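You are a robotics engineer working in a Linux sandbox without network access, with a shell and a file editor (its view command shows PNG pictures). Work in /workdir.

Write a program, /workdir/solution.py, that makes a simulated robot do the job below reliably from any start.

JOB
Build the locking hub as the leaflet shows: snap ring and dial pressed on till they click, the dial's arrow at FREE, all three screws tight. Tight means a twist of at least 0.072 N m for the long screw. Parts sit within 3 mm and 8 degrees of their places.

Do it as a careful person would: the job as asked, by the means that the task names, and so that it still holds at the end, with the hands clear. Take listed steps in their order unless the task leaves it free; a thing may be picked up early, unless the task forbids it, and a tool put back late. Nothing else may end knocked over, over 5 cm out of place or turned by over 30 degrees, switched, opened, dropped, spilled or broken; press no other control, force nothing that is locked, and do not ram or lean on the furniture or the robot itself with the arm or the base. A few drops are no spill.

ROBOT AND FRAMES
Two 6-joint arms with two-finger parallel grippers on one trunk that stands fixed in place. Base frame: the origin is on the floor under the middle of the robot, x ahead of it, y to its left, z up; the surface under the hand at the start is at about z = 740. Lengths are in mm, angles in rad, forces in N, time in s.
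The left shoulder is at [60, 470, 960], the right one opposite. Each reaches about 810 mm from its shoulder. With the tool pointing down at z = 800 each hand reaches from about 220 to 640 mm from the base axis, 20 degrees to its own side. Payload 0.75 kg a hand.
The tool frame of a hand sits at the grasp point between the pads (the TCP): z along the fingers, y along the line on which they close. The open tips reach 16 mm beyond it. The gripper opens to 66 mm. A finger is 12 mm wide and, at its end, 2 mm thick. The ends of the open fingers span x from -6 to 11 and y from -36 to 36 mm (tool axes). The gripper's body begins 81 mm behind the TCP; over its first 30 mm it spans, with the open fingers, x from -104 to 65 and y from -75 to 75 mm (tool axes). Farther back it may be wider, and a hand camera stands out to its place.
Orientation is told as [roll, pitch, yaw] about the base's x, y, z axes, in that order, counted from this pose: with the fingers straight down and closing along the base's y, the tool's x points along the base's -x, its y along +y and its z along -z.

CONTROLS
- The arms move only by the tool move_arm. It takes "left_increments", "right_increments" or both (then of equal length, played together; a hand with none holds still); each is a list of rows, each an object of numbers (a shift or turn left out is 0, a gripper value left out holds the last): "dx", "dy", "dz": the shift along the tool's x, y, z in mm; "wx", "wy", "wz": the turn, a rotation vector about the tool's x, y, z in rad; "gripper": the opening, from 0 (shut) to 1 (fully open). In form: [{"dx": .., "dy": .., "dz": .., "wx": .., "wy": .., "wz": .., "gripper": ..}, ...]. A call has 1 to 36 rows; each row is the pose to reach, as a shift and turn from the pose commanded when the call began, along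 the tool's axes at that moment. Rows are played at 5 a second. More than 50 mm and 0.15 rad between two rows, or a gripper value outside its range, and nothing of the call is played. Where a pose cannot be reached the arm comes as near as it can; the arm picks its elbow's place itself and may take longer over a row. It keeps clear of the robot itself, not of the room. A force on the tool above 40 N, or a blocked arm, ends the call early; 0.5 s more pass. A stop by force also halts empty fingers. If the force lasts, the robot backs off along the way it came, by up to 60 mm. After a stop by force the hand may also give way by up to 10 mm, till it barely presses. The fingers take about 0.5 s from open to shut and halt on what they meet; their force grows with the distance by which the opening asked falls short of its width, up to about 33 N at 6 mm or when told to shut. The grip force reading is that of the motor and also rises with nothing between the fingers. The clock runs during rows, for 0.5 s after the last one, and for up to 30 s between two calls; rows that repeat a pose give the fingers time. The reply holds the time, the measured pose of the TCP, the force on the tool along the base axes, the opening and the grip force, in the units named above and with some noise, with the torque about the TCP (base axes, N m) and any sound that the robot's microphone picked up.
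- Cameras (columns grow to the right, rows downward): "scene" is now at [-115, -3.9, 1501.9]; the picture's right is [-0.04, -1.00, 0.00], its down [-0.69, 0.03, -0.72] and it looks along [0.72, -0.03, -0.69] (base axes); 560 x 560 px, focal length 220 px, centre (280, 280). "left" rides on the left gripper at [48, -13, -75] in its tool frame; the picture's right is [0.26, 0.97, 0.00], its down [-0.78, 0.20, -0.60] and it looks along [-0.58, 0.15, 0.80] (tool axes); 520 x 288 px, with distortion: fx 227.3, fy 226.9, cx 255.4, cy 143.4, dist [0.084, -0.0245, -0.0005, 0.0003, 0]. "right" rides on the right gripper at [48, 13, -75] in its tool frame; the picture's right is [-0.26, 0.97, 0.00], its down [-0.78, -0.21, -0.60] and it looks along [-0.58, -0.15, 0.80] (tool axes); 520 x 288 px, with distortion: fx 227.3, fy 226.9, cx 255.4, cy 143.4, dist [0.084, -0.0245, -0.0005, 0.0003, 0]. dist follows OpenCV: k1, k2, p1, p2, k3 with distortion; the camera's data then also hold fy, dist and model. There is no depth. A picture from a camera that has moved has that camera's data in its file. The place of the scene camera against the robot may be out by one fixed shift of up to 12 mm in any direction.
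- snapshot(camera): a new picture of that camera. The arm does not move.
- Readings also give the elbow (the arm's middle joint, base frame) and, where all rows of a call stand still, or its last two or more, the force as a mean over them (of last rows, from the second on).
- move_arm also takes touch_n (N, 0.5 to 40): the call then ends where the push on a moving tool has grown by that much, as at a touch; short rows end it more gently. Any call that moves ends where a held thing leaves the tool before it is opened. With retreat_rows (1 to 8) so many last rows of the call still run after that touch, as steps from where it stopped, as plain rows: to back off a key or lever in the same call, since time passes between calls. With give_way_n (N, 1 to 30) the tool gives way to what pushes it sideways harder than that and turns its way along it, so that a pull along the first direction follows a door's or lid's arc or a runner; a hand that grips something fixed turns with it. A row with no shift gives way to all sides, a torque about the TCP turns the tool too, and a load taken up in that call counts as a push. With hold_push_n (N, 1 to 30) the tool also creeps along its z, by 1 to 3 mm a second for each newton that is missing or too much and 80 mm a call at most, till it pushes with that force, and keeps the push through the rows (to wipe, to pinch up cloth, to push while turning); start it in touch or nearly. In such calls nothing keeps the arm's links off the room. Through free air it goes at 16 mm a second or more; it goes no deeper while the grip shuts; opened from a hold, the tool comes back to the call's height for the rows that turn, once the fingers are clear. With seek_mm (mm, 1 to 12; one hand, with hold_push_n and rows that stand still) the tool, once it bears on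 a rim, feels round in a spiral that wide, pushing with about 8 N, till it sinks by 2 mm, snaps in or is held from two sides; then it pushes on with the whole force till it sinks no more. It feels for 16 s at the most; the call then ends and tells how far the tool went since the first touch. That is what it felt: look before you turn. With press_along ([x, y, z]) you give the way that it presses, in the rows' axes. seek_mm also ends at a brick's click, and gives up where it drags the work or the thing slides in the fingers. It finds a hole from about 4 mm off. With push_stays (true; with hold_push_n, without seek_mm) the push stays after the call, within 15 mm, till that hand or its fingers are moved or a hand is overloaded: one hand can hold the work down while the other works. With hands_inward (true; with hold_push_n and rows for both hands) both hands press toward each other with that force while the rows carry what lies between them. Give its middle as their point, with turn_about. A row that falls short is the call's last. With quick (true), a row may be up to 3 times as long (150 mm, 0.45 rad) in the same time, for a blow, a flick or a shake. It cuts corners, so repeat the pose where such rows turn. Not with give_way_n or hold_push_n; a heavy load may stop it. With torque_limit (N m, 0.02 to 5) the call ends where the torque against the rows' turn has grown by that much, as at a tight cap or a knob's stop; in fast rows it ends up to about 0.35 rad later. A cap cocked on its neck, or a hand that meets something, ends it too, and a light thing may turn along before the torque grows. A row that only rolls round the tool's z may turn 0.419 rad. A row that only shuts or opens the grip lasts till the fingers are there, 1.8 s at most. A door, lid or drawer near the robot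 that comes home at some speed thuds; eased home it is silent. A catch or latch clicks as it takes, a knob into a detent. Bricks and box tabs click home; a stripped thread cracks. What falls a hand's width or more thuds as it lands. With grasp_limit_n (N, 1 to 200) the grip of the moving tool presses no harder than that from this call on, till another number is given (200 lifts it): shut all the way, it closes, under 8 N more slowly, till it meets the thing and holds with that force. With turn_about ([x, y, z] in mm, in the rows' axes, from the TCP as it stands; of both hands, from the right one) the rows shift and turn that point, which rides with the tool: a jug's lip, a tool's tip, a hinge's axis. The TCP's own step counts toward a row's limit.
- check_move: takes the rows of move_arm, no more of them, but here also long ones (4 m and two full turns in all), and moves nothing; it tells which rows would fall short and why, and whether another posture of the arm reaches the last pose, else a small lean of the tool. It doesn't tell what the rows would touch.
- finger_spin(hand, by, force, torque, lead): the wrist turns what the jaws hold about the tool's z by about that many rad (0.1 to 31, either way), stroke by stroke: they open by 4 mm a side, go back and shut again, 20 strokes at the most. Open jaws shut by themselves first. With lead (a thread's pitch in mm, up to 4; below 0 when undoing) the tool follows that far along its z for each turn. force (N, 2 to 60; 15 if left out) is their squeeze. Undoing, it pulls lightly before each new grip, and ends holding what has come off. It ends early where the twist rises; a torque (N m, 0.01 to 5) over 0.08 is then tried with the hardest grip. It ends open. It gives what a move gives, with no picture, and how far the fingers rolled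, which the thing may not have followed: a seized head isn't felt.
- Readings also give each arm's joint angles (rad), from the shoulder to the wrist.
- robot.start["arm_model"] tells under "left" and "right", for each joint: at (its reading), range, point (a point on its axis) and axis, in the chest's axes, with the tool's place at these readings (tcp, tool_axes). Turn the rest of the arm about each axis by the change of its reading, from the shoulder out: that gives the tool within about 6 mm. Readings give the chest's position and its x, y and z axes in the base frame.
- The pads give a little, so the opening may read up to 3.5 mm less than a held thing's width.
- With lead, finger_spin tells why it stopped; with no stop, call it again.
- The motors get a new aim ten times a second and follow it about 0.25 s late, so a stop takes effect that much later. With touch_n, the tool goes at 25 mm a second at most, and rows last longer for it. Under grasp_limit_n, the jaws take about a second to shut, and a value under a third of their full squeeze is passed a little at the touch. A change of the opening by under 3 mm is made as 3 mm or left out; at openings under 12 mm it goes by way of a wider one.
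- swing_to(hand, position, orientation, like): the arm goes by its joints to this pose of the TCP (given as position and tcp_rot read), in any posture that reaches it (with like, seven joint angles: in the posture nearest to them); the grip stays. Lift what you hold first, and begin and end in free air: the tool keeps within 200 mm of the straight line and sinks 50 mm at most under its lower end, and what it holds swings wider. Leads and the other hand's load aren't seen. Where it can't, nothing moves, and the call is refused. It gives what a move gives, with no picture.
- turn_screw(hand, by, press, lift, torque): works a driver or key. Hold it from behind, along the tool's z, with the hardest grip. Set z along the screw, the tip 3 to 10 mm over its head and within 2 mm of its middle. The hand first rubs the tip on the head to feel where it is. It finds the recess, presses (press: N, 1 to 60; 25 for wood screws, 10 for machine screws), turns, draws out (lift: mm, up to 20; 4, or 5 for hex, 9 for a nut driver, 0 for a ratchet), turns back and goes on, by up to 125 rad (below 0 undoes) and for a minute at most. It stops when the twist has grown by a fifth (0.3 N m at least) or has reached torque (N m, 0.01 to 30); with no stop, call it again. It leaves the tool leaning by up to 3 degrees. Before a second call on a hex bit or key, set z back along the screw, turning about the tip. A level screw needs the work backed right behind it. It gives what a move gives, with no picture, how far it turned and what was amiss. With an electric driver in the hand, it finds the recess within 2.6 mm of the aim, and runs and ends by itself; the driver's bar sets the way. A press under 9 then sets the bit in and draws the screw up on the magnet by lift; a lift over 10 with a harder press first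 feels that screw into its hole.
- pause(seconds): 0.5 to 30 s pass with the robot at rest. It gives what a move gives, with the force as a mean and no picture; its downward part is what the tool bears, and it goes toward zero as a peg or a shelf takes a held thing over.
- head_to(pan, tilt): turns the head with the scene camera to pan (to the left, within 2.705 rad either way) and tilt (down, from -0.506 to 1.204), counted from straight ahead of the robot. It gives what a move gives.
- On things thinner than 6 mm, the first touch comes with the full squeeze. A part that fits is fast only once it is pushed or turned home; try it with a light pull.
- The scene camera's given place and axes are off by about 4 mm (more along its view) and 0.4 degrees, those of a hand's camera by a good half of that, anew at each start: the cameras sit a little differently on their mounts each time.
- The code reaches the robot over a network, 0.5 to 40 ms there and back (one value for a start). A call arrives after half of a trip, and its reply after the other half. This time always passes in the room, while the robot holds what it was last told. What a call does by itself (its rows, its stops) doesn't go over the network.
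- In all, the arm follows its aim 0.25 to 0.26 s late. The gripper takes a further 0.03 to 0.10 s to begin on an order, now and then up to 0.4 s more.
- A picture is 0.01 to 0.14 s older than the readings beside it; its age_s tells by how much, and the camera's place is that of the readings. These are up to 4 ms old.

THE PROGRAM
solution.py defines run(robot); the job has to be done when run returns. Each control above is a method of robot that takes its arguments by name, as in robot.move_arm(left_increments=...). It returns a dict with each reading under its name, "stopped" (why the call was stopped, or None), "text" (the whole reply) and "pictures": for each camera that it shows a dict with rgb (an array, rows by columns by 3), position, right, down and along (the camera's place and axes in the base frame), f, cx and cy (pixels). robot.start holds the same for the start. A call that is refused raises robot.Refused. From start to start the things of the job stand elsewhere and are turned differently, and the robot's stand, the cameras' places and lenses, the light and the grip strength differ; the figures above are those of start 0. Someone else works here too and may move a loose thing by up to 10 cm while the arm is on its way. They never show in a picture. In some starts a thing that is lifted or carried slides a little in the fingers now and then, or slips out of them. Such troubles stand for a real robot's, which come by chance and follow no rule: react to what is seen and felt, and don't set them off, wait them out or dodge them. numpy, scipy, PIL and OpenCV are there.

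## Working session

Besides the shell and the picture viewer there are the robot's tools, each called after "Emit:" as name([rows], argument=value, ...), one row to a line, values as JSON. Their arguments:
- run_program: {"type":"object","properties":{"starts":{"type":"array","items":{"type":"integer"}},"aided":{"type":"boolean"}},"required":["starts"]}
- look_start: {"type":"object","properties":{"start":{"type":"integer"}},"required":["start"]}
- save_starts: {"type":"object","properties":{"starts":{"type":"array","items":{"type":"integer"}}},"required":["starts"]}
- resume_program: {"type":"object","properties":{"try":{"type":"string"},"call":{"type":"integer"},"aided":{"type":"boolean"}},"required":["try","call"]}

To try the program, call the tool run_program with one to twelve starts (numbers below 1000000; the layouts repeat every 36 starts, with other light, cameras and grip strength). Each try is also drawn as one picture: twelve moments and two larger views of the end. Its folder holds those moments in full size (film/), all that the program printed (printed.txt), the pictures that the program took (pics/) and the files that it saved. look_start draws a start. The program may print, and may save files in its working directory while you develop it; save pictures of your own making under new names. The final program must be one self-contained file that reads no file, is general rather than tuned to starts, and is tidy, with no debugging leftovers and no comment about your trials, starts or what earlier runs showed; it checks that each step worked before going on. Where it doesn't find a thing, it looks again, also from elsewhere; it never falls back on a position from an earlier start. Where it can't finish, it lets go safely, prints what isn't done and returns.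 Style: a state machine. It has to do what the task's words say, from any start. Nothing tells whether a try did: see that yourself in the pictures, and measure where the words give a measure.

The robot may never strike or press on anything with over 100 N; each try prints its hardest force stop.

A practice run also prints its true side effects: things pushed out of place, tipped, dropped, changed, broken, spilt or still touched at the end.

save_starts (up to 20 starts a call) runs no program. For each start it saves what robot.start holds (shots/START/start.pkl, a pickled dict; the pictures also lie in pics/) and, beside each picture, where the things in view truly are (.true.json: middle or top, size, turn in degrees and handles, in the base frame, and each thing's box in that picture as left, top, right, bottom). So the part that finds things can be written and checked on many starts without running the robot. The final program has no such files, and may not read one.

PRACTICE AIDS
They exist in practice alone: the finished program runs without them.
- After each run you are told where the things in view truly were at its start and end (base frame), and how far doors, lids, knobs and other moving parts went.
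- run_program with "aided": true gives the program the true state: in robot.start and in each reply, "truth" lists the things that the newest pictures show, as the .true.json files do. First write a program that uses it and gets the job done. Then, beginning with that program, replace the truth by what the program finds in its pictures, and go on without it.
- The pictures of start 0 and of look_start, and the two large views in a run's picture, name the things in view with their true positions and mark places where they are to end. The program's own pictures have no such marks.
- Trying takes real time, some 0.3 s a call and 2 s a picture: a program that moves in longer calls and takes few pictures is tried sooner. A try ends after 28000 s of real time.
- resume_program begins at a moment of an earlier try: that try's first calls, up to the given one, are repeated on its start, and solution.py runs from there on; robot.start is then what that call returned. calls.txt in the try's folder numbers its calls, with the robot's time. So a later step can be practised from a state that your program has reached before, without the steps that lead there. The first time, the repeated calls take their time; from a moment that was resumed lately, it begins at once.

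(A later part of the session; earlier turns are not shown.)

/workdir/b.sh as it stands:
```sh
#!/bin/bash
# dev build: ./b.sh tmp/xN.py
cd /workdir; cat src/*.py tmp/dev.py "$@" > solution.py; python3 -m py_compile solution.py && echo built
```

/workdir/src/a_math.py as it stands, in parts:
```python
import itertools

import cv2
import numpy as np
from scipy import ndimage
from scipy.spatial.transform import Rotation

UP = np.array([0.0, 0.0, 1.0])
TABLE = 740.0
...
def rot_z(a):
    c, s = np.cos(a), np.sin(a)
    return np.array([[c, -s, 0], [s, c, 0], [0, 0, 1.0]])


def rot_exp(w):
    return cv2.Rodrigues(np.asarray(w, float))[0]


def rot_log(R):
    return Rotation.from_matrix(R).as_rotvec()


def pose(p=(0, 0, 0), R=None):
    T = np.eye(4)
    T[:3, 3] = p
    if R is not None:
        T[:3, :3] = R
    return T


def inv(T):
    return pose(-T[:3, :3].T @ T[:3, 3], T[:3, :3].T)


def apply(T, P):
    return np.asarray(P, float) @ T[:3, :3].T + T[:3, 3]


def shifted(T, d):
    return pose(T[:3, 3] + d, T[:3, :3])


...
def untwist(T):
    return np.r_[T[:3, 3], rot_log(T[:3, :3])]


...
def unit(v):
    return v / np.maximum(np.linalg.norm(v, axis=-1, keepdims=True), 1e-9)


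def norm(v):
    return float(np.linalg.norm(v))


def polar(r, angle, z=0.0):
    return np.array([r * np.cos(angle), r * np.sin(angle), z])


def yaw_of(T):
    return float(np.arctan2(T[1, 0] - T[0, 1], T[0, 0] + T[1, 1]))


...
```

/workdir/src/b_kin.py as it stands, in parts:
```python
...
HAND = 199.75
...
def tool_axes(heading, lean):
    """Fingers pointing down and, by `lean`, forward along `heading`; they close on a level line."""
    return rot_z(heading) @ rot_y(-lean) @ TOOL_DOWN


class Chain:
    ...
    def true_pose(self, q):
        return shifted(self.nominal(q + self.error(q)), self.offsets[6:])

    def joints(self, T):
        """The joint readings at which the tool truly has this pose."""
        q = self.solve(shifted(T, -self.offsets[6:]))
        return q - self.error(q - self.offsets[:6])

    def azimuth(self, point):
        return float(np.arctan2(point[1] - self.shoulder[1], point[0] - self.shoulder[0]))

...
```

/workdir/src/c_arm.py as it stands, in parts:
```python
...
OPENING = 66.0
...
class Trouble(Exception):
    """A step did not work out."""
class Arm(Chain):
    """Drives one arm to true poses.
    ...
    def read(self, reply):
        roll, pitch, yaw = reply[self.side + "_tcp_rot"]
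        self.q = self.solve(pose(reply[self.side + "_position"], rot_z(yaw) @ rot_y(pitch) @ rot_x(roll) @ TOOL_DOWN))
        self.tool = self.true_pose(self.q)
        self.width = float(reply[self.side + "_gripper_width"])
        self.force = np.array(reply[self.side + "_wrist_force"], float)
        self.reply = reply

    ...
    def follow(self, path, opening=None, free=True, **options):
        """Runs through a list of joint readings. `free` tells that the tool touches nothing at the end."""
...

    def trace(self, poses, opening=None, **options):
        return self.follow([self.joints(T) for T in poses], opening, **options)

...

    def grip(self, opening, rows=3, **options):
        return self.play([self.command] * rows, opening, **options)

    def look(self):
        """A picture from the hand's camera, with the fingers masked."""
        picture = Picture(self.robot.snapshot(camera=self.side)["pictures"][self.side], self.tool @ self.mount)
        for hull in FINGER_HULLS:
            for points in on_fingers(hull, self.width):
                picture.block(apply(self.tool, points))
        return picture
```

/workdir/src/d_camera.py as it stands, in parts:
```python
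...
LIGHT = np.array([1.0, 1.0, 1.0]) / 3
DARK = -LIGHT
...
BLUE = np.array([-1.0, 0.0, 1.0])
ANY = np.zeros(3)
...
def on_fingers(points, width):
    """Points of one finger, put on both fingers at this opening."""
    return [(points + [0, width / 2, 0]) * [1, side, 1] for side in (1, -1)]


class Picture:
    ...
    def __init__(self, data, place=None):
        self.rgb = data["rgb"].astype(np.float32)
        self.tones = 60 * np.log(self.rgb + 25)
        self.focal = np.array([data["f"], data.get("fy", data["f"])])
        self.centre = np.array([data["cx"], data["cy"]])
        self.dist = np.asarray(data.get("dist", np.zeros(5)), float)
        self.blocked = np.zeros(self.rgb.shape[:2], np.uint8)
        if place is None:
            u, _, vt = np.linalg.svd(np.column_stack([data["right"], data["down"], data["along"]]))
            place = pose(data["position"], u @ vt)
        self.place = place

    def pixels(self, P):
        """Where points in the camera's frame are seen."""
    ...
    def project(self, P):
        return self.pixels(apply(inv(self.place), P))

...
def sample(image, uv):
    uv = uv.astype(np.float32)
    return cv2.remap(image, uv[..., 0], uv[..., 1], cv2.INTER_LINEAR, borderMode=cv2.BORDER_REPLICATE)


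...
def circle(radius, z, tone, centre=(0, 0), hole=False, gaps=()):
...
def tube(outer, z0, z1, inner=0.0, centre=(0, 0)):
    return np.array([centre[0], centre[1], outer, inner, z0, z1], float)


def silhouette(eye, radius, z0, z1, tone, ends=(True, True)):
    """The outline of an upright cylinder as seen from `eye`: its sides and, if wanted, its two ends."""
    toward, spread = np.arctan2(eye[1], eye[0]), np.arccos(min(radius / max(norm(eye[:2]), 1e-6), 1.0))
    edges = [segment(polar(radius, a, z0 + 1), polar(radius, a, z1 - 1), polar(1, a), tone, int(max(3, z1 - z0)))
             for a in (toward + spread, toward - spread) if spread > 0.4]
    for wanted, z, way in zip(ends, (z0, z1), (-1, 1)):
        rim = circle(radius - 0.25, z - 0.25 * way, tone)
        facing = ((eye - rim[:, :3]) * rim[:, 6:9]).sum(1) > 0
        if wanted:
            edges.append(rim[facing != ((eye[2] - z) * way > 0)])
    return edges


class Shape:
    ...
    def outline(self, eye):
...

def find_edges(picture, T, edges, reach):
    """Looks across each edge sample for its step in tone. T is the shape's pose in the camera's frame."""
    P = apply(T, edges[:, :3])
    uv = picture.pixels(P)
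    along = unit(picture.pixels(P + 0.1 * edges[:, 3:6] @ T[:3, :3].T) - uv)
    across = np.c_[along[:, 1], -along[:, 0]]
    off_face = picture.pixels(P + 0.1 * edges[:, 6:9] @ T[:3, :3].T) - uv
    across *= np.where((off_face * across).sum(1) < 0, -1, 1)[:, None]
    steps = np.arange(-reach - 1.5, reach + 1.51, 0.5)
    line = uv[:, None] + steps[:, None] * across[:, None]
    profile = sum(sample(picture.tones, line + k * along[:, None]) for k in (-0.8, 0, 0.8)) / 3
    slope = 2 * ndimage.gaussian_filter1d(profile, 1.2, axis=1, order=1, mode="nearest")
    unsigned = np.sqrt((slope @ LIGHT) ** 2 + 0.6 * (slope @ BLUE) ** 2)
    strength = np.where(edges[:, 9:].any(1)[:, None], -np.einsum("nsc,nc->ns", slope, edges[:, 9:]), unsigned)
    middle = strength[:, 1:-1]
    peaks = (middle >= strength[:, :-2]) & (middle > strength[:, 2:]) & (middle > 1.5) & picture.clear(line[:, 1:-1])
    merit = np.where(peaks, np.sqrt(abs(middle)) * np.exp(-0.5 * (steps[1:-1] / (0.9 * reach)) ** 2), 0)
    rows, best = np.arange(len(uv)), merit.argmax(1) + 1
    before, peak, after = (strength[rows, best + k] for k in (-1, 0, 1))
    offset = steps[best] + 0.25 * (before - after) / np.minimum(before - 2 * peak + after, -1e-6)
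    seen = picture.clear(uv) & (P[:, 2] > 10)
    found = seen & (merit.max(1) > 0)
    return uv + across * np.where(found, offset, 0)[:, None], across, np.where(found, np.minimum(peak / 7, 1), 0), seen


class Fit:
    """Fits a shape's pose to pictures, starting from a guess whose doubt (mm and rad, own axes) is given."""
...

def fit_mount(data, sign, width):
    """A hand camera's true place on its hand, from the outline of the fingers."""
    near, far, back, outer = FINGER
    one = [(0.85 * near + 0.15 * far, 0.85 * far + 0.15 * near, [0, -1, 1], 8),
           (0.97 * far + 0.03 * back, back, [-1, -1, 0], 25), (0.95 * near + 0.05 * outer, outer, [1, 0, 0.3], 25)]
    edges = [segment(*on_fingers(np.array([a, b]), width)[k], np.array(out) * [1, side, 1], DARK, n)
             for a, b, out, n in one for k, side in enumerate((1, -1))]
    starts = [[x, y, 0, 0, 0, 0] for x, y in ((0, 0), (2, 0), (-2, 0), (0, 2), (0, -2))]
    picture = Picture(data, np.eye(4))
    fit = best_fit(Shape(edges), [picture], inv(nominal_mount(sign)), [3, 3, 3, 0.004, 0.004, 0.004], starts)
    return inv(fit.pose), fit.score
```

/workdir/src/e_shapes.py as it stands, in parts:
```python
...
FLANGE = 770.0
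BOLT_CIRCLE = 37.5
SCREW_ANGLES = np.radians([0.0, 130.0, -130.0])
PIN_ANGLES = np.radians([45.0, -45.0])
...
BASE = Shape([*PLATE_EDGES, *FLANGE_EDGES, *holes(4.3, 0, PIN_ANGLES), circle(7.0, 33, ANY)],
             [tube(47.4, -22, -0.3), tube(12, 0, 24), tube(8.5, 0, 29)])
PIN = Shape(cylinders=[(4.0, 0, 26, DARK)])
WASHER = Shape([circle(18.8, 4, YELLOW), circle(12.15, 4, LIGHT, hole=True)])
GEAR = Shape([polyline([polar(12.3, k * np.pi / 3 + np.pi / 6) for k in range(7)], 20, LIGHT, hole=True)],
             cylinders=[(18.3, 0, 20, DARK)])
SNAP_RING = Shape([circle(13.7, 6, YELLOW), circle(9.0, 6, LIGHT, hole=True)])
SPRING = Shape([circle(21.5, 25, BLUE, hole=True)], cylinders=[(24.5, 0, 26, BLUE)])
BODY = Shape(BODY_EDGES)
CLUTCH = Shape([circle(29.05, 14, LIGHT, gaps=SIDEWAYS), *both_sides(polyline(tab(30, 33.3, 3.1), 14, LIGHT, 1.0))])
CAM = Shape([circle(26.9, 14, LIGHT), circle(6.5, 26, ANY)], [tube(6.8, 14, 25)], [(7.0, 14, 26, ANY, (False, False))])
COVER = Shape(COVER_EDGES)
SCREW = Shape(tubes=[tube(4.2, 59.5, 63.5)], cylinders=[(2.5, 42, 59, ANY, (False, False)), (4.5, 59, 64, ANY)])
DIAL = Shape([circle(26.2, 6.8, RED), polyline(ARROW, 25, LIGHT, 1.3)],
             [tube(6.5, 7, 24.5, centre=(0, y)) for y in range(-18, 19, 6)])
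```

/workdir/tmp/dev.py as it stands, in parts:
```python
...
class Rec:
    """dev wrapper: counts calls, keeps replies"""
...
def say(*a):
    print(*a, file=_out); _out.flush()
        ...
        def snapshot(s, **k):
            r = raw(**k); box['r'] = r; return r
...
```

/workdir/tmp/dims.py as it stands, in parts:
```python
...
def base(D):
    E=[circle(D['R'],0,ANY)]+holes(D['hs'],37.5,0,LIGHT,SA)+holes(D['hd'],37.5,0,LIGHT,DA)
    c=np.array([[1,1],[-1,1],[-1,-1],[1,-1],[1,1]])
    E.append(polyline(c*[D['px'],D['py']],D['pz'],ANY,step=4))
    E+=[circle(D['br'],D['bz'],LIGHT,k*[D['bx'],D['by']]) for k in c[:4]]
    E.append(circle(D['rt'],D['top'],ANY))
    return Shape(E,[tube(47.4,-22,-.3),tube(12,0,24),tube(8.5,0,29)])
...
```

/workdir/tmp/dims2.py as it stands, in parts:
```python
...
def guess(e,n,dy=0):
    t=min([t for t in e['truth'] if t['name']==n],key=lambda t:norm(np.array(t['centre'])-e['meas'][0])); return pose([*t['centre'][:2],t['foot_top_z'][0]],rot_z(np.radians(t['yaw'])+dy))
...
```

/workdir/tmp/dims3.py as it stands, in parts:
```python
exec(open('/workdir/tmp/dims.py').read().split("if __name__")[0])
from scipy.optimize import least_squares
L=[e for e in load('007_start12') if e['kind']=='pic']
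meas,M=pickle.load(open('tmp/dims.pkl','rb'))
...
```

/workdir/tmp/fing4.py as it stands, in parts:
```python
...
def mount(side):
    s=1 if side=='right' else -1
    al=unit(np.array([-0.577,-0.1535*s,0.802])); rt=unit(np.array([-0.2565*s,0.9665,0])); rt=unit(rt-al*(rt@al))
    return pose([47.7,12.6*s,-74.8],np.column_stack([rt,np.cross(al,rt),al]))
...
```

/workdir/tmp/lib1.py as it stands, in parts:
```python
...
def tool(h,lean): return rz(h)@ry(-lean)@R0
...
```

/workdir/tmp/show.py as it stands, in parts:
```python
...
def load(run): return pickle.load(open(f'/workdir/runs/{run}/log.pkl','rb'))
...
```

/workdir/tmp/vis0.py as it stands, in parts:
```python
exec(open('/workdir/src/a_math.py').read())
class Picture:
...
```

View /workdir/tmp/v.png

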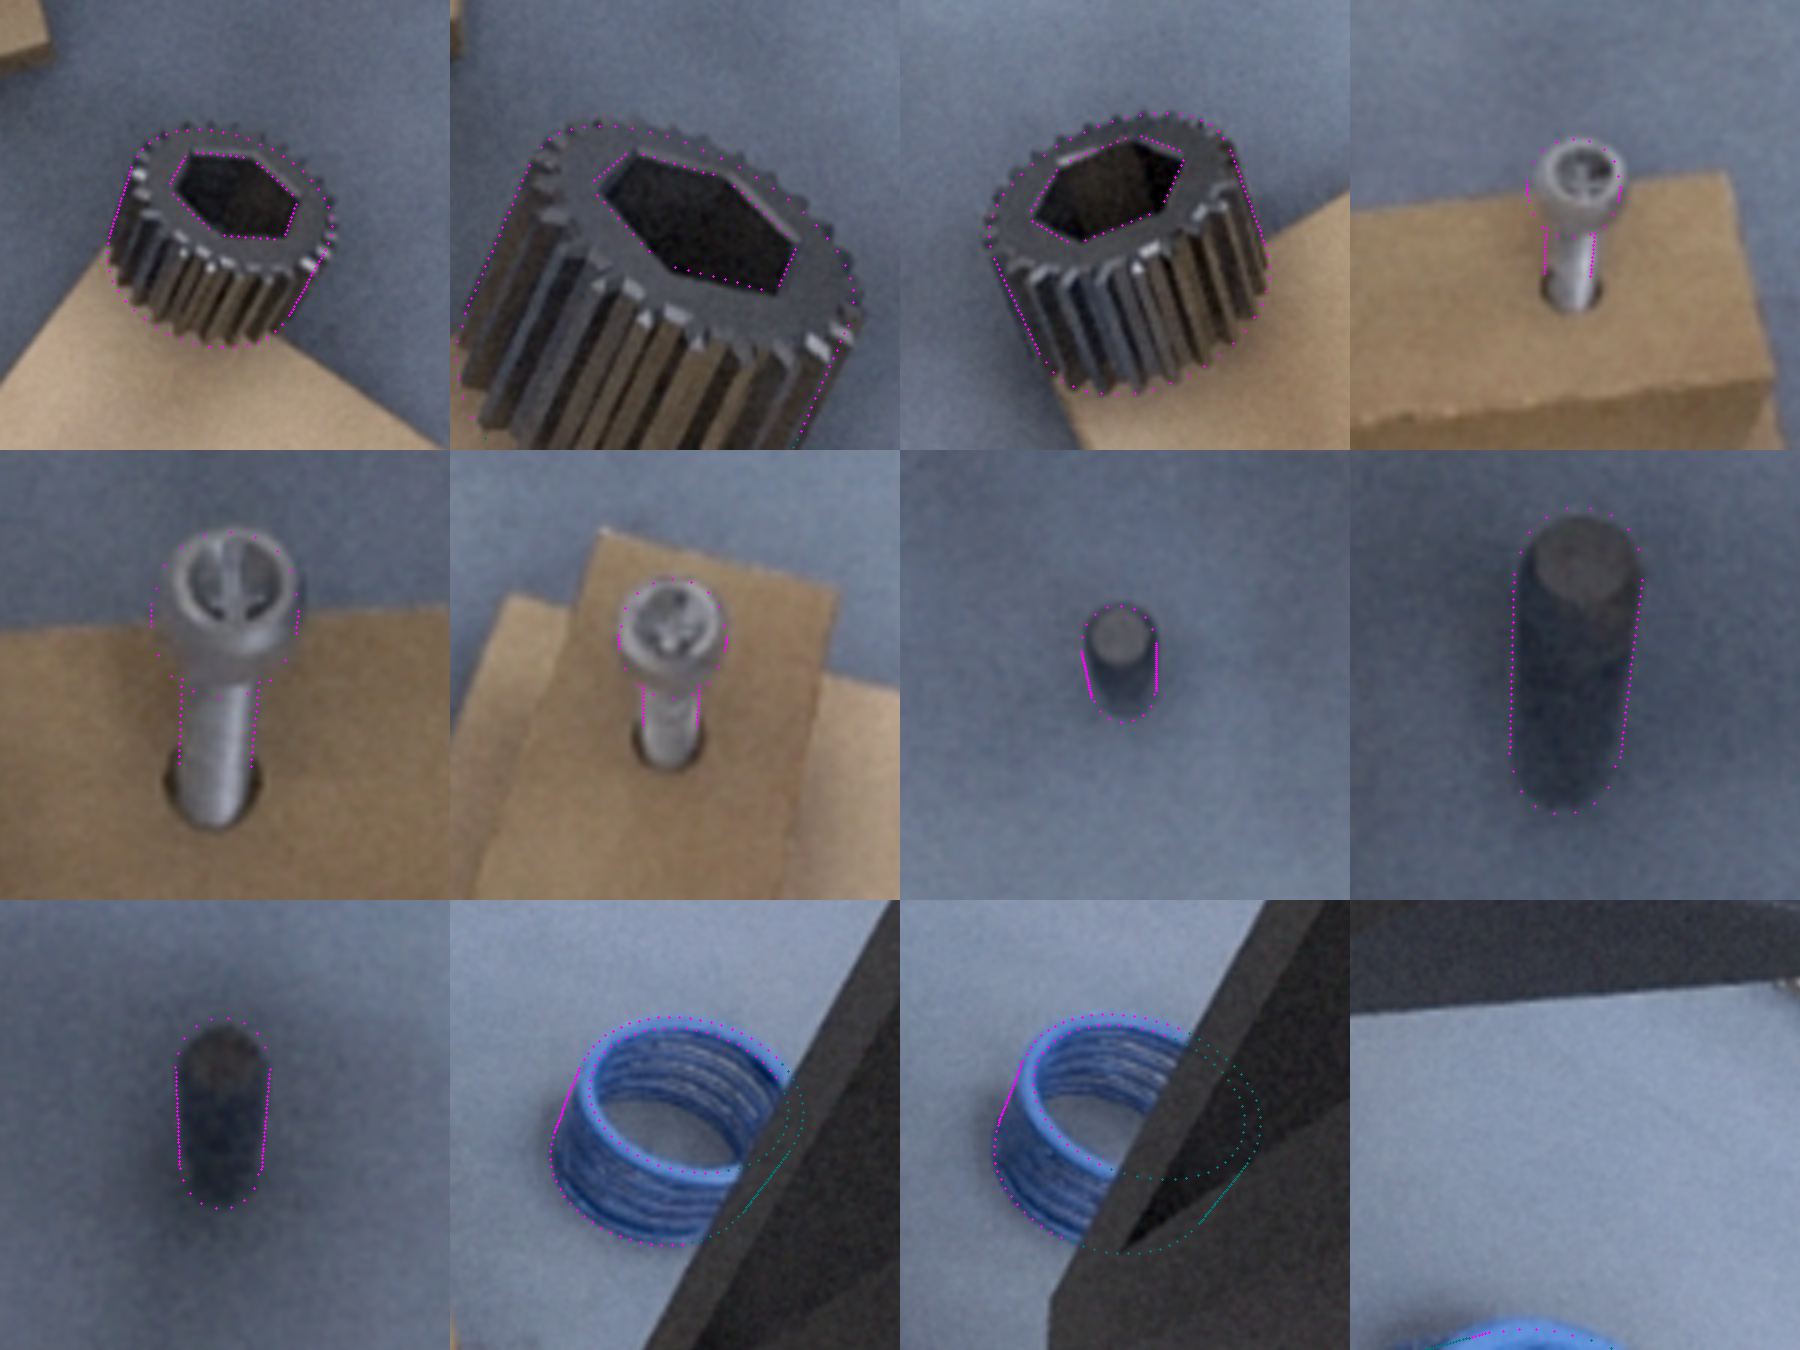

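```bash
cd /workdir; python3 - <<'E'
s=open('src/d_camera.py').read()
s=s.replace("def silhouette(eye, radius, z0, z1, tone, ends=(True, True)):","def silhouette(eye, radius, z0, z1, tone, ends=(True, True), bevel=0.25):")
s=s.replace("rim = circle(radius - 0.25, z - 0.25 * way, tone)","rim = circle(radius - bevel, z - bevel * way, tone)")
s=s.replace('''def find_edges(picture, T, edges, reach):
    """Looks across each edge sample for its step in tone. T is the shape's pose in the camera's frame."""
    P = apply(T, edges[:, :3])
    uv = picture.pixels(P)
    along = unit(picture.pixels(P + 0.1 * edges[:, 3:6] @ T[:3, :3].T) - uv)
    across = np.c_[along[:, 1], -along[:, 0]]
    off_face = picture.pixels(P + 0.1 * edges[:, 6:9] @ T[:3, :3].T) - uv
    across *= np.where((off_face * across).sum(1) < 0, -1, 1)[:, None]
''','''def project_edges(picture, T, edges):
    """Edge samples in a picture, and the directions along and across them. T is in the camera's frame."""
    P = apply(T, edges[:, :3])
    uv = picture.pixels(P)
    along = unit(picture.pixels(P + 0.1 * edges[:, 3:6] @ T[:3, :3].T) - uv)
    across = np.c_[along[:, 1], -along[:, 0]]
    off_face = picture.pixels(P + 0.1 * edges[:, 6:9] @ T[:3, :3].T) - uv
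    return uv, along, across * np.where((off_face * across).sum(1) < 0, -1, 1)[:, None]


def edge_strength(slope, edges):
    """How well slopes of tone (samples, places, channels) agree with what each edge sample expects."""
    unsigned = np.sqrt((slope @ LIGHT) ** 2 + 0.6 * (slope @ BLUE) ** 2)
    return np.where(edges[:, 9:].any(1)[:, None], -np.einsum("nsc,nc->ns", slope, edges[:, 9:]), unsigned)


def find_edges(picture, T, edges, reach):
    """Looks across each edge sample for its step in tone."""
    uv, along, across = project_edges(picture, T, edges)
''')
s=s.replace('''    slope = 2 * ndimage.gaussian_filter1d(profile, 1.2, axis=1, order=1, mode="nearest")
    unsigned = np.sqrt((slope @ LIGHT) ** 2 + 0.6 * (slope @ BLUE) ** 2)
    strength = np.where(edges[:, 9:].any(1)[:, None], -np.einsum("nsc,nc->ns", slope, edges[:, 9:]), unsigned)
''','''    strength = edge_strength(2 * ndimage.gaussian_filter1d(profile, 1.2, axis=1, order=1, mode="nearest"), edges)
''')
s=s.replace("seen = picture.clear(uv) & (P[:, 2] > 10)","seen = picture.clear(uv)")
s=s.replace('''        self.focal = np.array''','''        self.slopes = [ndimage.gaussian_filter(self.tones, (1.3, 1.3, 0), order) for order in ((0, 1, 0), (1, 0, 0))]
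        self.focal = np.array''')
s=s.replace('''def fit_mount(''','''def agreement(shape, picture, T, shifts):
    """How well the outline of a shape at pose T lies on the picture's edges, for each of some shifts."""
    edges = shape.outline(apply(inv(T), picture.place[:3, 3]))
    edges = edges[::1 + len(edges) * len(shifts) // 150000]
    across = project_edges(picture, inv(picture.place) @ T, edges)[2]
    uv = picture.project(apply(T, edges[:, :3])[:, None] + shifts)
    slope = sum(sample(picture.slopes[k], uv) * across[:, k, None, None] for k in (0, 1))
    clear = picture.clear(uv)
    return (np.clip(edge_strength(slope, edges) / 4, -0.3, 1) * clear).sum(0) / np.maximum(clear.sum(0), len(edges) / 2)


def spot(shape, pictures, guess, span, doubt, period=0.0, tries=3):
    """Finds a shape within `span` mm of a guess, at any turn if its look repeats only after `period`."""
    step = max(norm(guess[:3, 3] - pictures[-1].place[:3, 3]) / 150.0, span / 40.0)
    ticks = np.arange(-int(span / step), int(span / step) + 1) * step
    shifts = np.array([[x, y, 0.0] for x in ticks for y in ticks])
    value = agreement(shape, pictures[-1], guess, shifts).reshape(len(ticks), -1)
    peaks = np.flatnonzero(value == ndimage.maximum_filter(value, 5))
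    fits = []
    for peak in sorted(peaks, key=lambda k: -value.flat[k])[:tries]:
        T = shifted(guess, shifts[peak])
        starts = [T]
        if period:
            T = Fit(shape, pictures, T, np.r_[doubt[:5], 1e-3], (4, 2)).pose
            turns = [T @ pose(R=rot_z(a)) for a in np.arange(0, period, 0.06)]
            merit = [sum(agreement(shape, p, S, np.zeros((1, 3)))[0] for p in pictures) for S in turns]
            best = np.flatnonzero(merit == ndimage.maximum_filter1d(merit, 5, mode="wrap"))
            starts = [turns[k] for k in sorted(best, key=lambda k: -merit[k])[:2]]
        fits += [Fit(shape, pictures, pose(shifted(guess, shifts[peak])[:3, 3], S[:3, :3]), doubt, (5, 3, 2), S)
                 for S in starts]
    return max(fits, key=lambda fit: fit.score)


def fit_mount(''')
open('src/d_camera.py','w').write(s)
s=open('src/e_shapes.py').read()
s=s.replace("(4.0, 0, 26, DARK)]","(4.0, 0, 26, DARK, (True, True), 0.55)]").replace("polar(12.3,","polar(11.8,").replace("(18.3, 0, 20, DARK)","(18.4, 0, 20, DARK, (True, True), 0.5)").replace("(4.5, 59, 64, ANY)","(4.25, 59.5, 64, ANY)").replace("tube(4.2, 59.5, 63.5)","tube(3.8, 60, 63.5)").replace("circle(21.5, 25, BLUE","circle(20.8, 24.5, BLUE").replace("(24.5, 0, 26, BLUE)","(24.5, 0, 26, BLUE, (True, True), 0.6)")
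s+='''

class Part:
    """A loose part, how it is gripped, and where it goes.

    period: the turn after which it looks the same (0 if round). span: its width between the fingers.
    aside: how far from its axis the fingers close. low: how far above its underside the fingertips end.
    entry, seat: the height of its underside over the flange where it first meets its mate, and at home.
    """

    def __init__(self, name, shape, radius, height, span, low, entry, seat, period=0.0, aside=0.0, place=(0, 0),
                 squeeze=200.0, spare=7.0):
        self.name, self.shape, self.radius, self.height, self.period = name, shape, radius, height, period
        self.span, self.low, self.aside, self.squeeze = span, low, aside, squeeze
        self.opening = min(span + 2 * spare, OPENING)
        self.entry, self.home = entry, pose([place[0], place[1], seat])
        self.pose = None

    def hull(self, T):
        return apply(T, [polar(self.radius, a, z) for a in np.arange(12) * np.pi / 6 for z in (0, self.height)])


def list_parts():
    """The parts in the leaflet's order."""
    pins = [Part("dowel pin", PIN, 4, 26, 8, 16, 0, -12, place=polar(BOLT_CIRCLE, a)) for a in PIN_ANGLES]
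    screws = [Part("long screw", SCREW, 4.5, 64, 8.5, 57, 54, 0, place=polar(BOLT_CIRCLE, a)) for a in SCREW_ANGLES]
    return [*pins,
            Part("bronze thrust washer", WASHER, 19, 4, 38, -2.5, 33, 0),
            Part("drive gear", GEAR, 19, 20, 38, 8, 33, 4, period=np.pi / 3),
            Part("snap ring", SNAP_RING, 14, 6, 28, -0.5, 33, 24),
            Part("return spring", SPRING, 24.5, 26, 49, 15, 30, 0, squeeze=12.0),
            Part("hub body", BODY, 45, 34, 15, 24, 26, 0, period=2 * np.pi, aside=37.2),
            Part("clutch ring", CLUTCH, 33.5, 14, 59, 7, 34, 26, period=np.pi),
            Part("nylon cam", CAM, 27, 26, 14, 16, 40, 40),
            Part("hub cover", COVER, 45, 20, 38, 15.5, 50, 34, period=2 * np.pi, aside=25.7, spare=3.0),
            *screws,
            Part("hub dial", DIAL, 26.5, 25, 13, 11, 66, 54, period=2 * np.pi)]
'''
open('src/e_shapes.py','w').write(s)
E
cat > src/f_plan.py <<'E'


# ---------------------------------------------------------------- room and grips

HEADINGS = np.radians(np.arange(0, 360, 10))
LEANS = (0.0, 0.1, 0.2, 0.3, 0.38, 0.46, 0.54, 0.62, 0.7, 0.78)
HOVER = 45.0

# Points on the hand, each with the room that it needs.
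FINGER_POINTS = np.array([[x, y, 17.6 - s, 0.5 + 0.08 * s] for s in (0, 4, 9, 15, 23, 33, 45, 60, 80)
                          for x in np.linspace(-1.5 - 0.36 * s, 8.3 + 0.2 * s, 3)
                          for y in (0.09 * s, min(2 + 0.4 * s, 24.0))])
BODY_POINTS = np.array([[x, y, -81, 9] for x in (-30, 0, 30) for y in np.arange(-75, 76, 25)]
                       + [[x, y, z, 7] for x, z in ((57, -68), (70, -85)) for y in (-27, 0, 27)]
                       + [[x, y, -81, 9] for x in (-104, -80, -55) for y in (-30, 0, 30)], float)
PAD = np.array([[x, 0, 18.2 - 0.122 * (8.3 - x) - s] for s in np.arange(0, 9, 0.5)
                for x in np.linspace(-1.5 - 0.36 * s, 8.3 + 0.2 * s, 21)])


def hand_points(opening):
    fingers = [np.c_[points, FINGER_POINTS[:, 3]] for points in on_fingers(FINGER_POINTS[:, :3], opening)]
    return np.vstack([*fingers, BODY_POINTS])


def block(T, top, radius=0.0, half=(0, 0)):
    """Something that stands on the table: a box with rounded corners, or a cylinder."""
    return np.array([T[0, 3], T[1, 3], yaw_of(T), half[0], half[1], radius, top])


def gaps(P, blocks):
    """The distances from points to blocks; below zero inside."""
    x, y, yaw, half_x, half_y, radius, top = np.array(blocks).T
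    dx, dy = P[:, :1] - x, P[:, 1:2] - y
    u = abs(dx * np.cos(yaw) + dy * np.sin(yaw)) - half_x
    v = abs(dy * np.cos(yaw) - dx * np.sin(yaw)) - half_y
    side = np.hypot(np.maximum(u, 0), np.maximum(v, 0)) + np.minimum(np.maximum(u, v), 0) - radius
    over = P[:, 2:3] - top
    return np.hypot(np.maximum(side, 0), np.maximum(over, 0)) + np.minimum(np.maximum(side, over), 0)


def clearance(T, points, blocks):
    return float((gaps(apply(T, points[:, :3]), blocks).min(1) - points[:, 3]).min())


def grip_pose(part, heading, lean, side=1, low=None):
    """The tool's pose in a part's frame, with the lowest few millimetres of the pads on the part's sides."""
    pad = PAD @ tool_axes(0, lean).T
    lowest = pad[:, 2].min()
    middle = pad[pad[:, 2] < lowest + 4.0, 0].mean()
    return pose(rot_z(heading) @ [-middle, side * part.aside, (part.low if low is None else low) - lowest],
                tool_axes(heading, lean))


def raised(arm, T, level):
    """A pose over T at this height at least, drawn toward the shoulder as far as the reach needs."""
    T = shifted(T, UP * max(level - T[2, 3], 0))
    inward = polar(-4.0, arm.azimuth(T[:3, 3] - HAND * T[:3, 2]))
    while norm(T[:3, 3] - HAND * T[:3, 2] - arm.shoulder - arm.offsets[6:]) > 596.0:
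        T = shifted(T, inward)
    return T


def ease(arm, T, points, blocks, rise=HOVER):
    """How comfortable a working pose is, from 0 up to 2, or below 0 if it will not do."""
    slack = arm.slack(T)
    if slack >= 0:
        slack = min(slack, arm.slack(shifted(T, UP * rise)) + 3.0)
    if slack < 0:
        return slack / 100.0 - 1.0
    room = clearance(T, points, blocks)
    return room / 100.0 - 0.01 if room < 0 else float(np.sqrt(min(slack / 25.0, 1.0)) + np.sqrt(min(room / 8.0, 1.0)))


def viewpoints(arm, target, distance, blocks, leans=(0.0, 0.2, 0.4, 0.6, 0.8)):
    """Poses from which the hand's camera sees a point just beyond the open fingers, with their headings."""
    sight = unit(np.array([-17.0, 0.0, 50.0]) - arm.mount[:3, 3])
    points, views = hand_points(OPENING), []
    for lean in leans:
        for turn in np.arange(-1.2, 1.21, 0.2):
            R = tool_axes(arm.azimuth(target) + turn, lean)
            T = pose(target - R @ (arm.mount[:3, 3] + distance * sight), R)
            if arm.slack(T) > 3 and clearance(T, points, blocks) > 10:
                views.append((turn, lean, T))
    return views
E
cat > src/h_work.py <<'E'


# ---------------------------------------------------------------- the worker

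RESTING = np.array([6.0, 6.0, 1.2, 0.006, 0.006, 0.15])
OFFSET_DOUBT = np.array([0.03, 0.015, 0.02, 0.035, 0.04, 0.035, 8.0, 8.0, 5.0])


class Worker:
    """What is known of the bench, and the things that the hands can do on it."""

    def __init__(self, robot):
        self.robot = robot
        self.arms = [Arm(robot, "left"), Arm(robot, "right")]
        self.parts, self.fitted = list_parts(), []
        self.base, self.fixtures = None, []
        self.sightings = {arm.side: [] for arm in self.arms}

    # -- room

    def blocks(self, without=None):
        """All that the hands have to keep clear of."""
        blocks = [block(pose([500, 0, 0]), TABLE, half=(900, 900)), *self.fixtures]
        if self.base is not None:
            blocks += [block(self.base, FLANGE - 18, half=(59, 71)), block(self.base, FLANGE, 48),
                       block(self.base, FLANGE + 33, 10)]
        for part in self.parts:
            if part is not without and part.pose is not None:
                hull = part.hull(part.pose)
                middle = hull.mean(0)
                blocks.append(block(pose(middle), hull[:, 2].max(), np.hypot(*(hull - middle)[:, :2].T).max()))
        return blocks

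    def travel(self, arm, T, opening=None):
        """Takes a hand to a pose, over everything on the way."""
        points, blocks = hand_points(max(arm.width, opening or 0)), self.blocks(arm.held and arm.held.part)
        if arm.held:
            points = np.vstack([points, np.c_[arm.held.part.hull(arm.held.pose), np.full(24, 2.0)]])
        routes = []
        for level in (0, 840, 870, 900, 930, 970, 1010):
            up, over = raised(arm, arm.tool, level), raised(arm, T, level)
            across = arm.joint_path(arm.joints(up), arm.joints(over))
            room = min(clearance(arm.true_pose(q), points, blocks) for q in across)
            ends = min(clearance(arm.tool, points, blocks), clearance(T, points, blocks))
            routes.append((min(room, 22.0 if level else ends + 5.0 if ends < 17 else 22.0), -level, up, across, over))
            if room >= 22.0:
                break
        _, _, up, across, over = max(routes, key=lambda route: route[:2])
        path = arm.line_path(arm.tool, up, 25.0) + across + arm.line_path(over, T, 20.0)
        if arm.follow(path, opening):
            raise Trouble("the hand met something on its way")

    def park(self, arm):
        self.travel(arm, pose([300, -400 * arm.sign, 980], tool_axes(0.2 * arm.sign, 0)))

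    def use(self, arm):
        """Clears the other hand out of this one's way."""
        for other in self.arms:
            if other is not arm and (other.tool[1, 3] * -other.sign < 370 or other.tool[2, 3] < 940):
                self.park(other)

    # -- the base, and the arms' errors

    def calibrate(self, arm, fit, picture):
        """Takes one more sighting of the base into the estimate of an arm's errors."""
        doubt = np.linalg.inv(fit.information + np.diag([1e-3] * 3 + [0.1] * 3)) * 0.3
        doubt += np.diag(np.square([0.25, 0.25, 0.3, 0.003, 0.003, 0.002]))
        sightings = self.sightings[arm.side]
        sightings.append((arm.q, arm.mount @ inv(picture.place) @ fit.pose, np.linalg.inv(np.linalg.cholesky(doubt))))

        def misses(offsets):
            arm.offsets = offsets
            return np.concatenate([offsets / OFFSET_DOUBT] + [scale @ untwist(inv(self.base) @ arm.true_pose(q) @ seen)
                                                              for q, seen, scale in sightings])

        arm.offsets = least_squares(misses, arm.offsets, x_scale=OFFSET_DOUBT, loss="soft_l1", f_scale=2.0).x
        arm.tool = arm.true_pose(arm.q)

    def study_base(self, arm):
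        """Looks at the base from several sides, to learn how the arm's readings err."""
        self.use(arm)
        wishes = [(0.0, 0.0, 215), (0.0, 0.6, 150), (-0.8, 0.3, 150), (0.8, 0.3, 150), (0.0, 0.0, 140)]
        for turn, lean, distance in wishes:
            views = viewpoints(arm, self.base[:3, 3], distance, self.blocks())
            self.travel(arm, min(views, key=lambda v: abs(v[0] - turn) + 2 * abs(v[1] - lean))[2], OPENING)
            picture = arm.look()
            if self.sightings[arm.side]:
                fit = spot(BASE, [picture], self.base, 8, [4, 4, 4, 0.03, 0.03, 0.03], tries=2)
            else:
                fit = spot(BASE, [picture], self.base, 45, [9, 9, 15, 0.08, 0.08, 0.1], tries=4)
                fit = Fit(BASE, [picture], fit.pose, [9, 9, 15, 0.08, 0.08, 0.1])
            say('base', arm.side, picture.index, round(fit.score, 2), untwist(inv(self.base) @ fit.pose))
            if fit.score > 0.55:
                self.calibrate(arm, fit, picture)
        say('offsets', arm.offsets * np.r_[[100] * 6, 1, 1, 1])
        if len(self.sightings[arm.side]) < 3:
            raise Trouble("the base is not seen clearly")
E
python3 - <<'E'
s=open('/workdir/src/c_arm.py').read()
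i=s.index("    def trace("); j=s.index("    def grip(")
s=s[:i]+'''    def line_path(self, start, end, speed):
        """Joint readings along a straight line, `speed` mm apart at most."""
        shift, turn = end[:3, 3] - start[:3, 3], rot_log(start[:3, :3].T @ end[:3, :3])
        n = int(np.ceil(max(norm(shift), 300.0 * norm(turn)) / speed - 1e-6))
        return [self.joints(pose(start[:3, 3] + shift * k / n, start[:3, :3] @ rot_exp(turn * k / n)))
                for k in range(1, n + 1)]

    @staticmethod
    def joint_path(start, end, speed=42.0):
        """Joint readings from one posture to another, easing in and out."""
        n = int(np.ceil((abs(end - start) * [650, 650, 450, 300, 350, 300]).max() / speed)) + 2
        steps = np.cumsum(np.minimum(np.minimum(np.arange(1, n + 1), np.arange(n, 0, -1)), 3.0))
        return [start + (end - start) * s / steps[-1] for s in steps]

    def line(self, T, speed=20.0, opening=None, free=True, **options):
        path = self.line_path(self.tool if free else self.true_pose(self.goal), T, speed)
        return self.follow(path or [self.joints(T)], opening, free, **options)

    def miss(self, T, point):
        """By how much a point that rides on the tool is off the place where pose T would put it."""
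        return apply(self.tool, point) - apply(T, point)

    def descend(self, T, point=(0, 0, 16), within=0.8, tries=6):
        """Comes down to a pose in shrinking steps, and corrects until a point on the tool is close beside it."""
        for height in (14.0, 5.0):
            if self.miss(T, point)[2] > height + 4.0 and self.line(shifted(T, UP * height), 10.0, touch_n=None):
                raise Trouble("the hand met something on its way down")
        for _ in range(tries):
            self.line(T, 5.0)
            miss = self.miss(T, point)
            if norm(miss[:2]) < within and abs(miss[2]) < 1.6 * within:
                break

'''+s[j:]
s=s.replace(" and self.line(shifted(T, UP * height), 10.0, touch_n=None):"," and self.line(shifted(T, UP * height), 10.0):")
open('/workdir/src/c_arm.py','w').write(s)
s=open('/workdir/src/a_math.py').read()
s=s.replace("import itertools\n\n","").replace("from scipy.spatial","from scipy.optimize import least_squares\nfrom scipy.spatial")
open('/workdir/src/a_math.py','w').write(s)
E
cat >> tmp/dev.py <<'E'
import os, copy
BASES = {0:(497,-68),1:(440,142),2:(447,82),3:(497,-22),4:(497,-15),5:(490,-22),6:(555,37),7:(482,132),8:(444,35),9:(552,35),10:(502,87),11:(500,82),12:(447,-65),13:(505,-72)}
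def tpose(t):
    return pose([*t['centre'][:2], t['foot_top_z'][0]], rot_z(np.radians(t['yaw']) + np.pi / 2))
def note_truth(w, truth):
    """dev: coarse places from the truth"""
    seen = {}
    for t in truth:
        n = t['name']
        if n in ('gear board', 'long screw holder', 'screwdriver holder', 'stubby screwdriver'): w.fx[n] = t
        else: seen.setdefault(n, []).append(t)
    for n, ts in seen.items():
        for t in ts:
            ps = [p for p in w.parts if p.name == n]
            if any(p.pose is not None and norm(p.pose[:2, 3] - t['centre'][:2]) < 20 for p in ps): continue
            for p in ps:
                if p.pose is None: p.pose = tpose(t); break
    F = []
    for n, t in w.fx.items():
        T = pose(t['centre'], rot_z(np.radians(t['yaw'])))
        if n == 'gear board': F += [block(T, 752, half=(100, 75))]
        elif n == 'long screw holder': F += [block(T, 792, half=(70, 15)), block(T, 750, half=(70, 30))]
        elif n == 'screwdriver holder': F += [block(T, 780, half=(25, 25))]
        else: F += [block(T, t['foot_top_z'][1], 22)]
    w.fixtures = F
def checkpoint(w, tag):
    r = w.robot; w.robot = None
    for a in w.arms: a.robot = None
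    _pk.dump((r.n, w.__dict__ | dict(arms=[dict(a.__dict__, held=a.held and dict(a.held.__dict__, part=w.parts.index(a.held.part))) for a in w.arms],
        parts=[p.pose for p in w.parts], fitted=[w.parts.index(p) for p in w.fitted])), open('ck_%s.pkl' % tag, 'wb'))
    w.robot = r
    for a in w.arms: a.robot = r
    say('CHECKPOINT', tag, 'call', r.n)
def restore(robot, path):
    n, d = _pk.load(open(path, 'rb')); robot.n = n
    w = Worker(robot)
    for p, T in zip(w.parts, d['parts']): p.pose = T
    for a, s in zip(w.arms, d['arms']):
        a.__dict__.update(s); a.robot = robot
        if s['held']: a.held = Hold.__new__(Hold); a.held.__dict__.update(s['held'], part=w.parts[s['held']['part']])
    w.__dict__.update({k: v for k, v in d.items() if k not in ('arms', 'parts', 'fitted', 'robot')}); w.fitted = [w.parts[k] for k in d['fitted']]
    return w
def true_of(robot, name, near=None, cam='scene'):
    ts = [t for t in robot.truth if t['name'] == name]
    if near is not None: ts = sorted(ts, key=lambda t: norm(np.array(t['centre'][:2]) - near[:2]))[:1]
    return [(t['centre'], t['yaw'], t['tilt'], t['foot_top_z']) for t in ts]
E
cat > tmp/x3.py <<'E'
def run(robot):
    robot=Rec(robot); w=Worker(robot); w.fx={}
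    for arm in w.arms: arm.mount,sc=fit_mount(robot.start['pictures'][arm.side],arm.sign,arm.width); say(sc)
    note_truth(w,robot.start['truth'])
    w.base=pose([*BASES[LAYOUT],FLANGE])
    for arm in w.arms: w.study_base(arm); note_truth(w,robot.truth)
    w.park(w.arms[1]); robot.snapshot(camera='scene'); note_truth(w,robot.truth); w.park(w.arms[1])
    say([(p.name,p.pose is not None) for p in w.parts],w.fx.keys())
    checkpoint(w,'cal')
LAYOUT=9
E
./b.sh tmp/x3.py
```

```text
built
```

Emit:
run_program(starts=[9], aided=true)

```text
start 9: the program ran to its end; ended at 48 s after 25 calls; force stops 0; side effects: none; picture: runs/013_start9/film.png
truly, at the start (base frame, mm): dowel pin middle [529.0, 403.0, 753.0], turned 177.0 degrees; dowel pin middle [682.0, 215.0, 753.0], turned 69.0 degrees; bronze thrust washer middle [436.0, 285.0, 766.0], turned -92.0 degrees; drive gear middle [412.0, 28.0, 750.0], turned -52.0 degrees; return spring middle [472.0, 133.0, 753.0], turned 32.0 degrees; hub body middle [451.0, -184.0, 757.0], turned -75.0 degrees; clutch ring middle [405.0, -306.0, 747.0], turned 58.0 degrees; nylon cam middle [590.0, -383.0, 753.0], turned 74.0 degrees; hub cover middle [661.0, -126.0, 750.0], turned 86.0 degrees; snap ring middle [429.0, 216.0, 767.0], turned -92.0 degrees; long screw middle [597.0, 320.0, 784.0], turned -85.0 degrees; long screw middle [601.0, 280.0, 784.0], turned -85.0 degrees; long screw middle [604.0, 240.0, 784.0], turned -85.0 degrees; hub dial middle [519.0, -293.0, 752.0], turned -135.0 degrees; gear board middle [470.0, 274.0, 753.0], turned -92.0 degrees; long screw holder middle [601.0, 280.0, 766.0], turned -85.0 degrees
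truly, at the end (base frame, mm): bronze thrust washer middle [436.0, 285.0, 766.0], turned -92.0 degrees; drive gear middle [412.0, 28.0, 750.0], turned -52.0 degrees; return spring middle [472.0, 133.0, 753.0], turned 32.0 degrees; hub body middle [451.0, -184.0, 757.0], turned -75.0 degrees; clutch ring middle [405.0, -306.0, 747.0], turned 58.0 degrees; nylon cam middle [590.0, -383.0, 753.0], turned 74.0 degrees; hub cover middle [661.0, -126.0, 750.0], turned 86.0 degrees; snap ring middle [429.0, 216.0, 767.0], turned -92.0 degrees; hub dial middle [519.0, -293.0, 752.0], turned -135.0 degrees; gear board middle [470.0, 274.0, 753.0], turned -92.0 degrees; long screw holder middle [601.0, 280.0, 766.0], turned -85.0 degrees; stubby screwdriver middle [639.0, -283.0, 794.0], turned -83.0 degrees; screwdriver holder middle [637.0, -279.0, 760.0], turned -77.0 degrees
```

```bash
cd /workdir; cat $(ls -d runs/* | tail -1)/dbg.txt
```

```text
0.9952222442497951
0.9792471771589606
base left 0 0.87 [-4.95  7.19 -5.28  0.06 -0.02 -0.01]
base left 1 0.64 [-1.64  2.29 -0.23  0.    0.01 -0.02]
base left 2 0.81 [-0.48  0.87  0.52 -0.01 -0.   -0.01]
base left 3 0.81 [ 0.3  -0.07 -0.4   0.   -0.01  0.01]
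base left 4 0.76 [ 0.2  -0.18 -0.05 -0.    0.   -0.  ]
offsets [-2.02  0.33 -2.66  5.28 -0.41 -1.12 -1.56  0.35 -3.02]
base right 5 0.65 [-8.64 -3.6   3.8   0.07  0.04 -0.1 ]
base right 6 0.73 [ 4.7  -1.72 -0.78  0.01  0.    0.  ]
base right 7 0.83 [ 1.92  2.02 -0.62  0.01 -0.    0.  ]
base right 8 0.79 [ 0.09 -0.37 -0.28  0.01  0.    0.  ]
base right 9 0.78 [ 0.83  0.33 -0.71  0.01 -0.   -0.  ]
offsets [ 2.3   1.76 -0.37 -8.38  1.52 -4.4  12.11  5.76  9.25]
[('dowel pin', True), ('dowel pin', True), ('bronze thrust washer', True), ('drive gear', True), ('snap ring', True), ('return spring', True), ('hub body', True), ('clutch ring', True), ('nylon cam', True), ('hub cover', True), ('long screw', True), ('long screw', True), ('long screw', True), ('hub dial', True)] dict_keys(['gear board', 'long screw holder', 'stubby screwdriver', 'screwdriver holder'])
CHECKPOINT cal call 25
```

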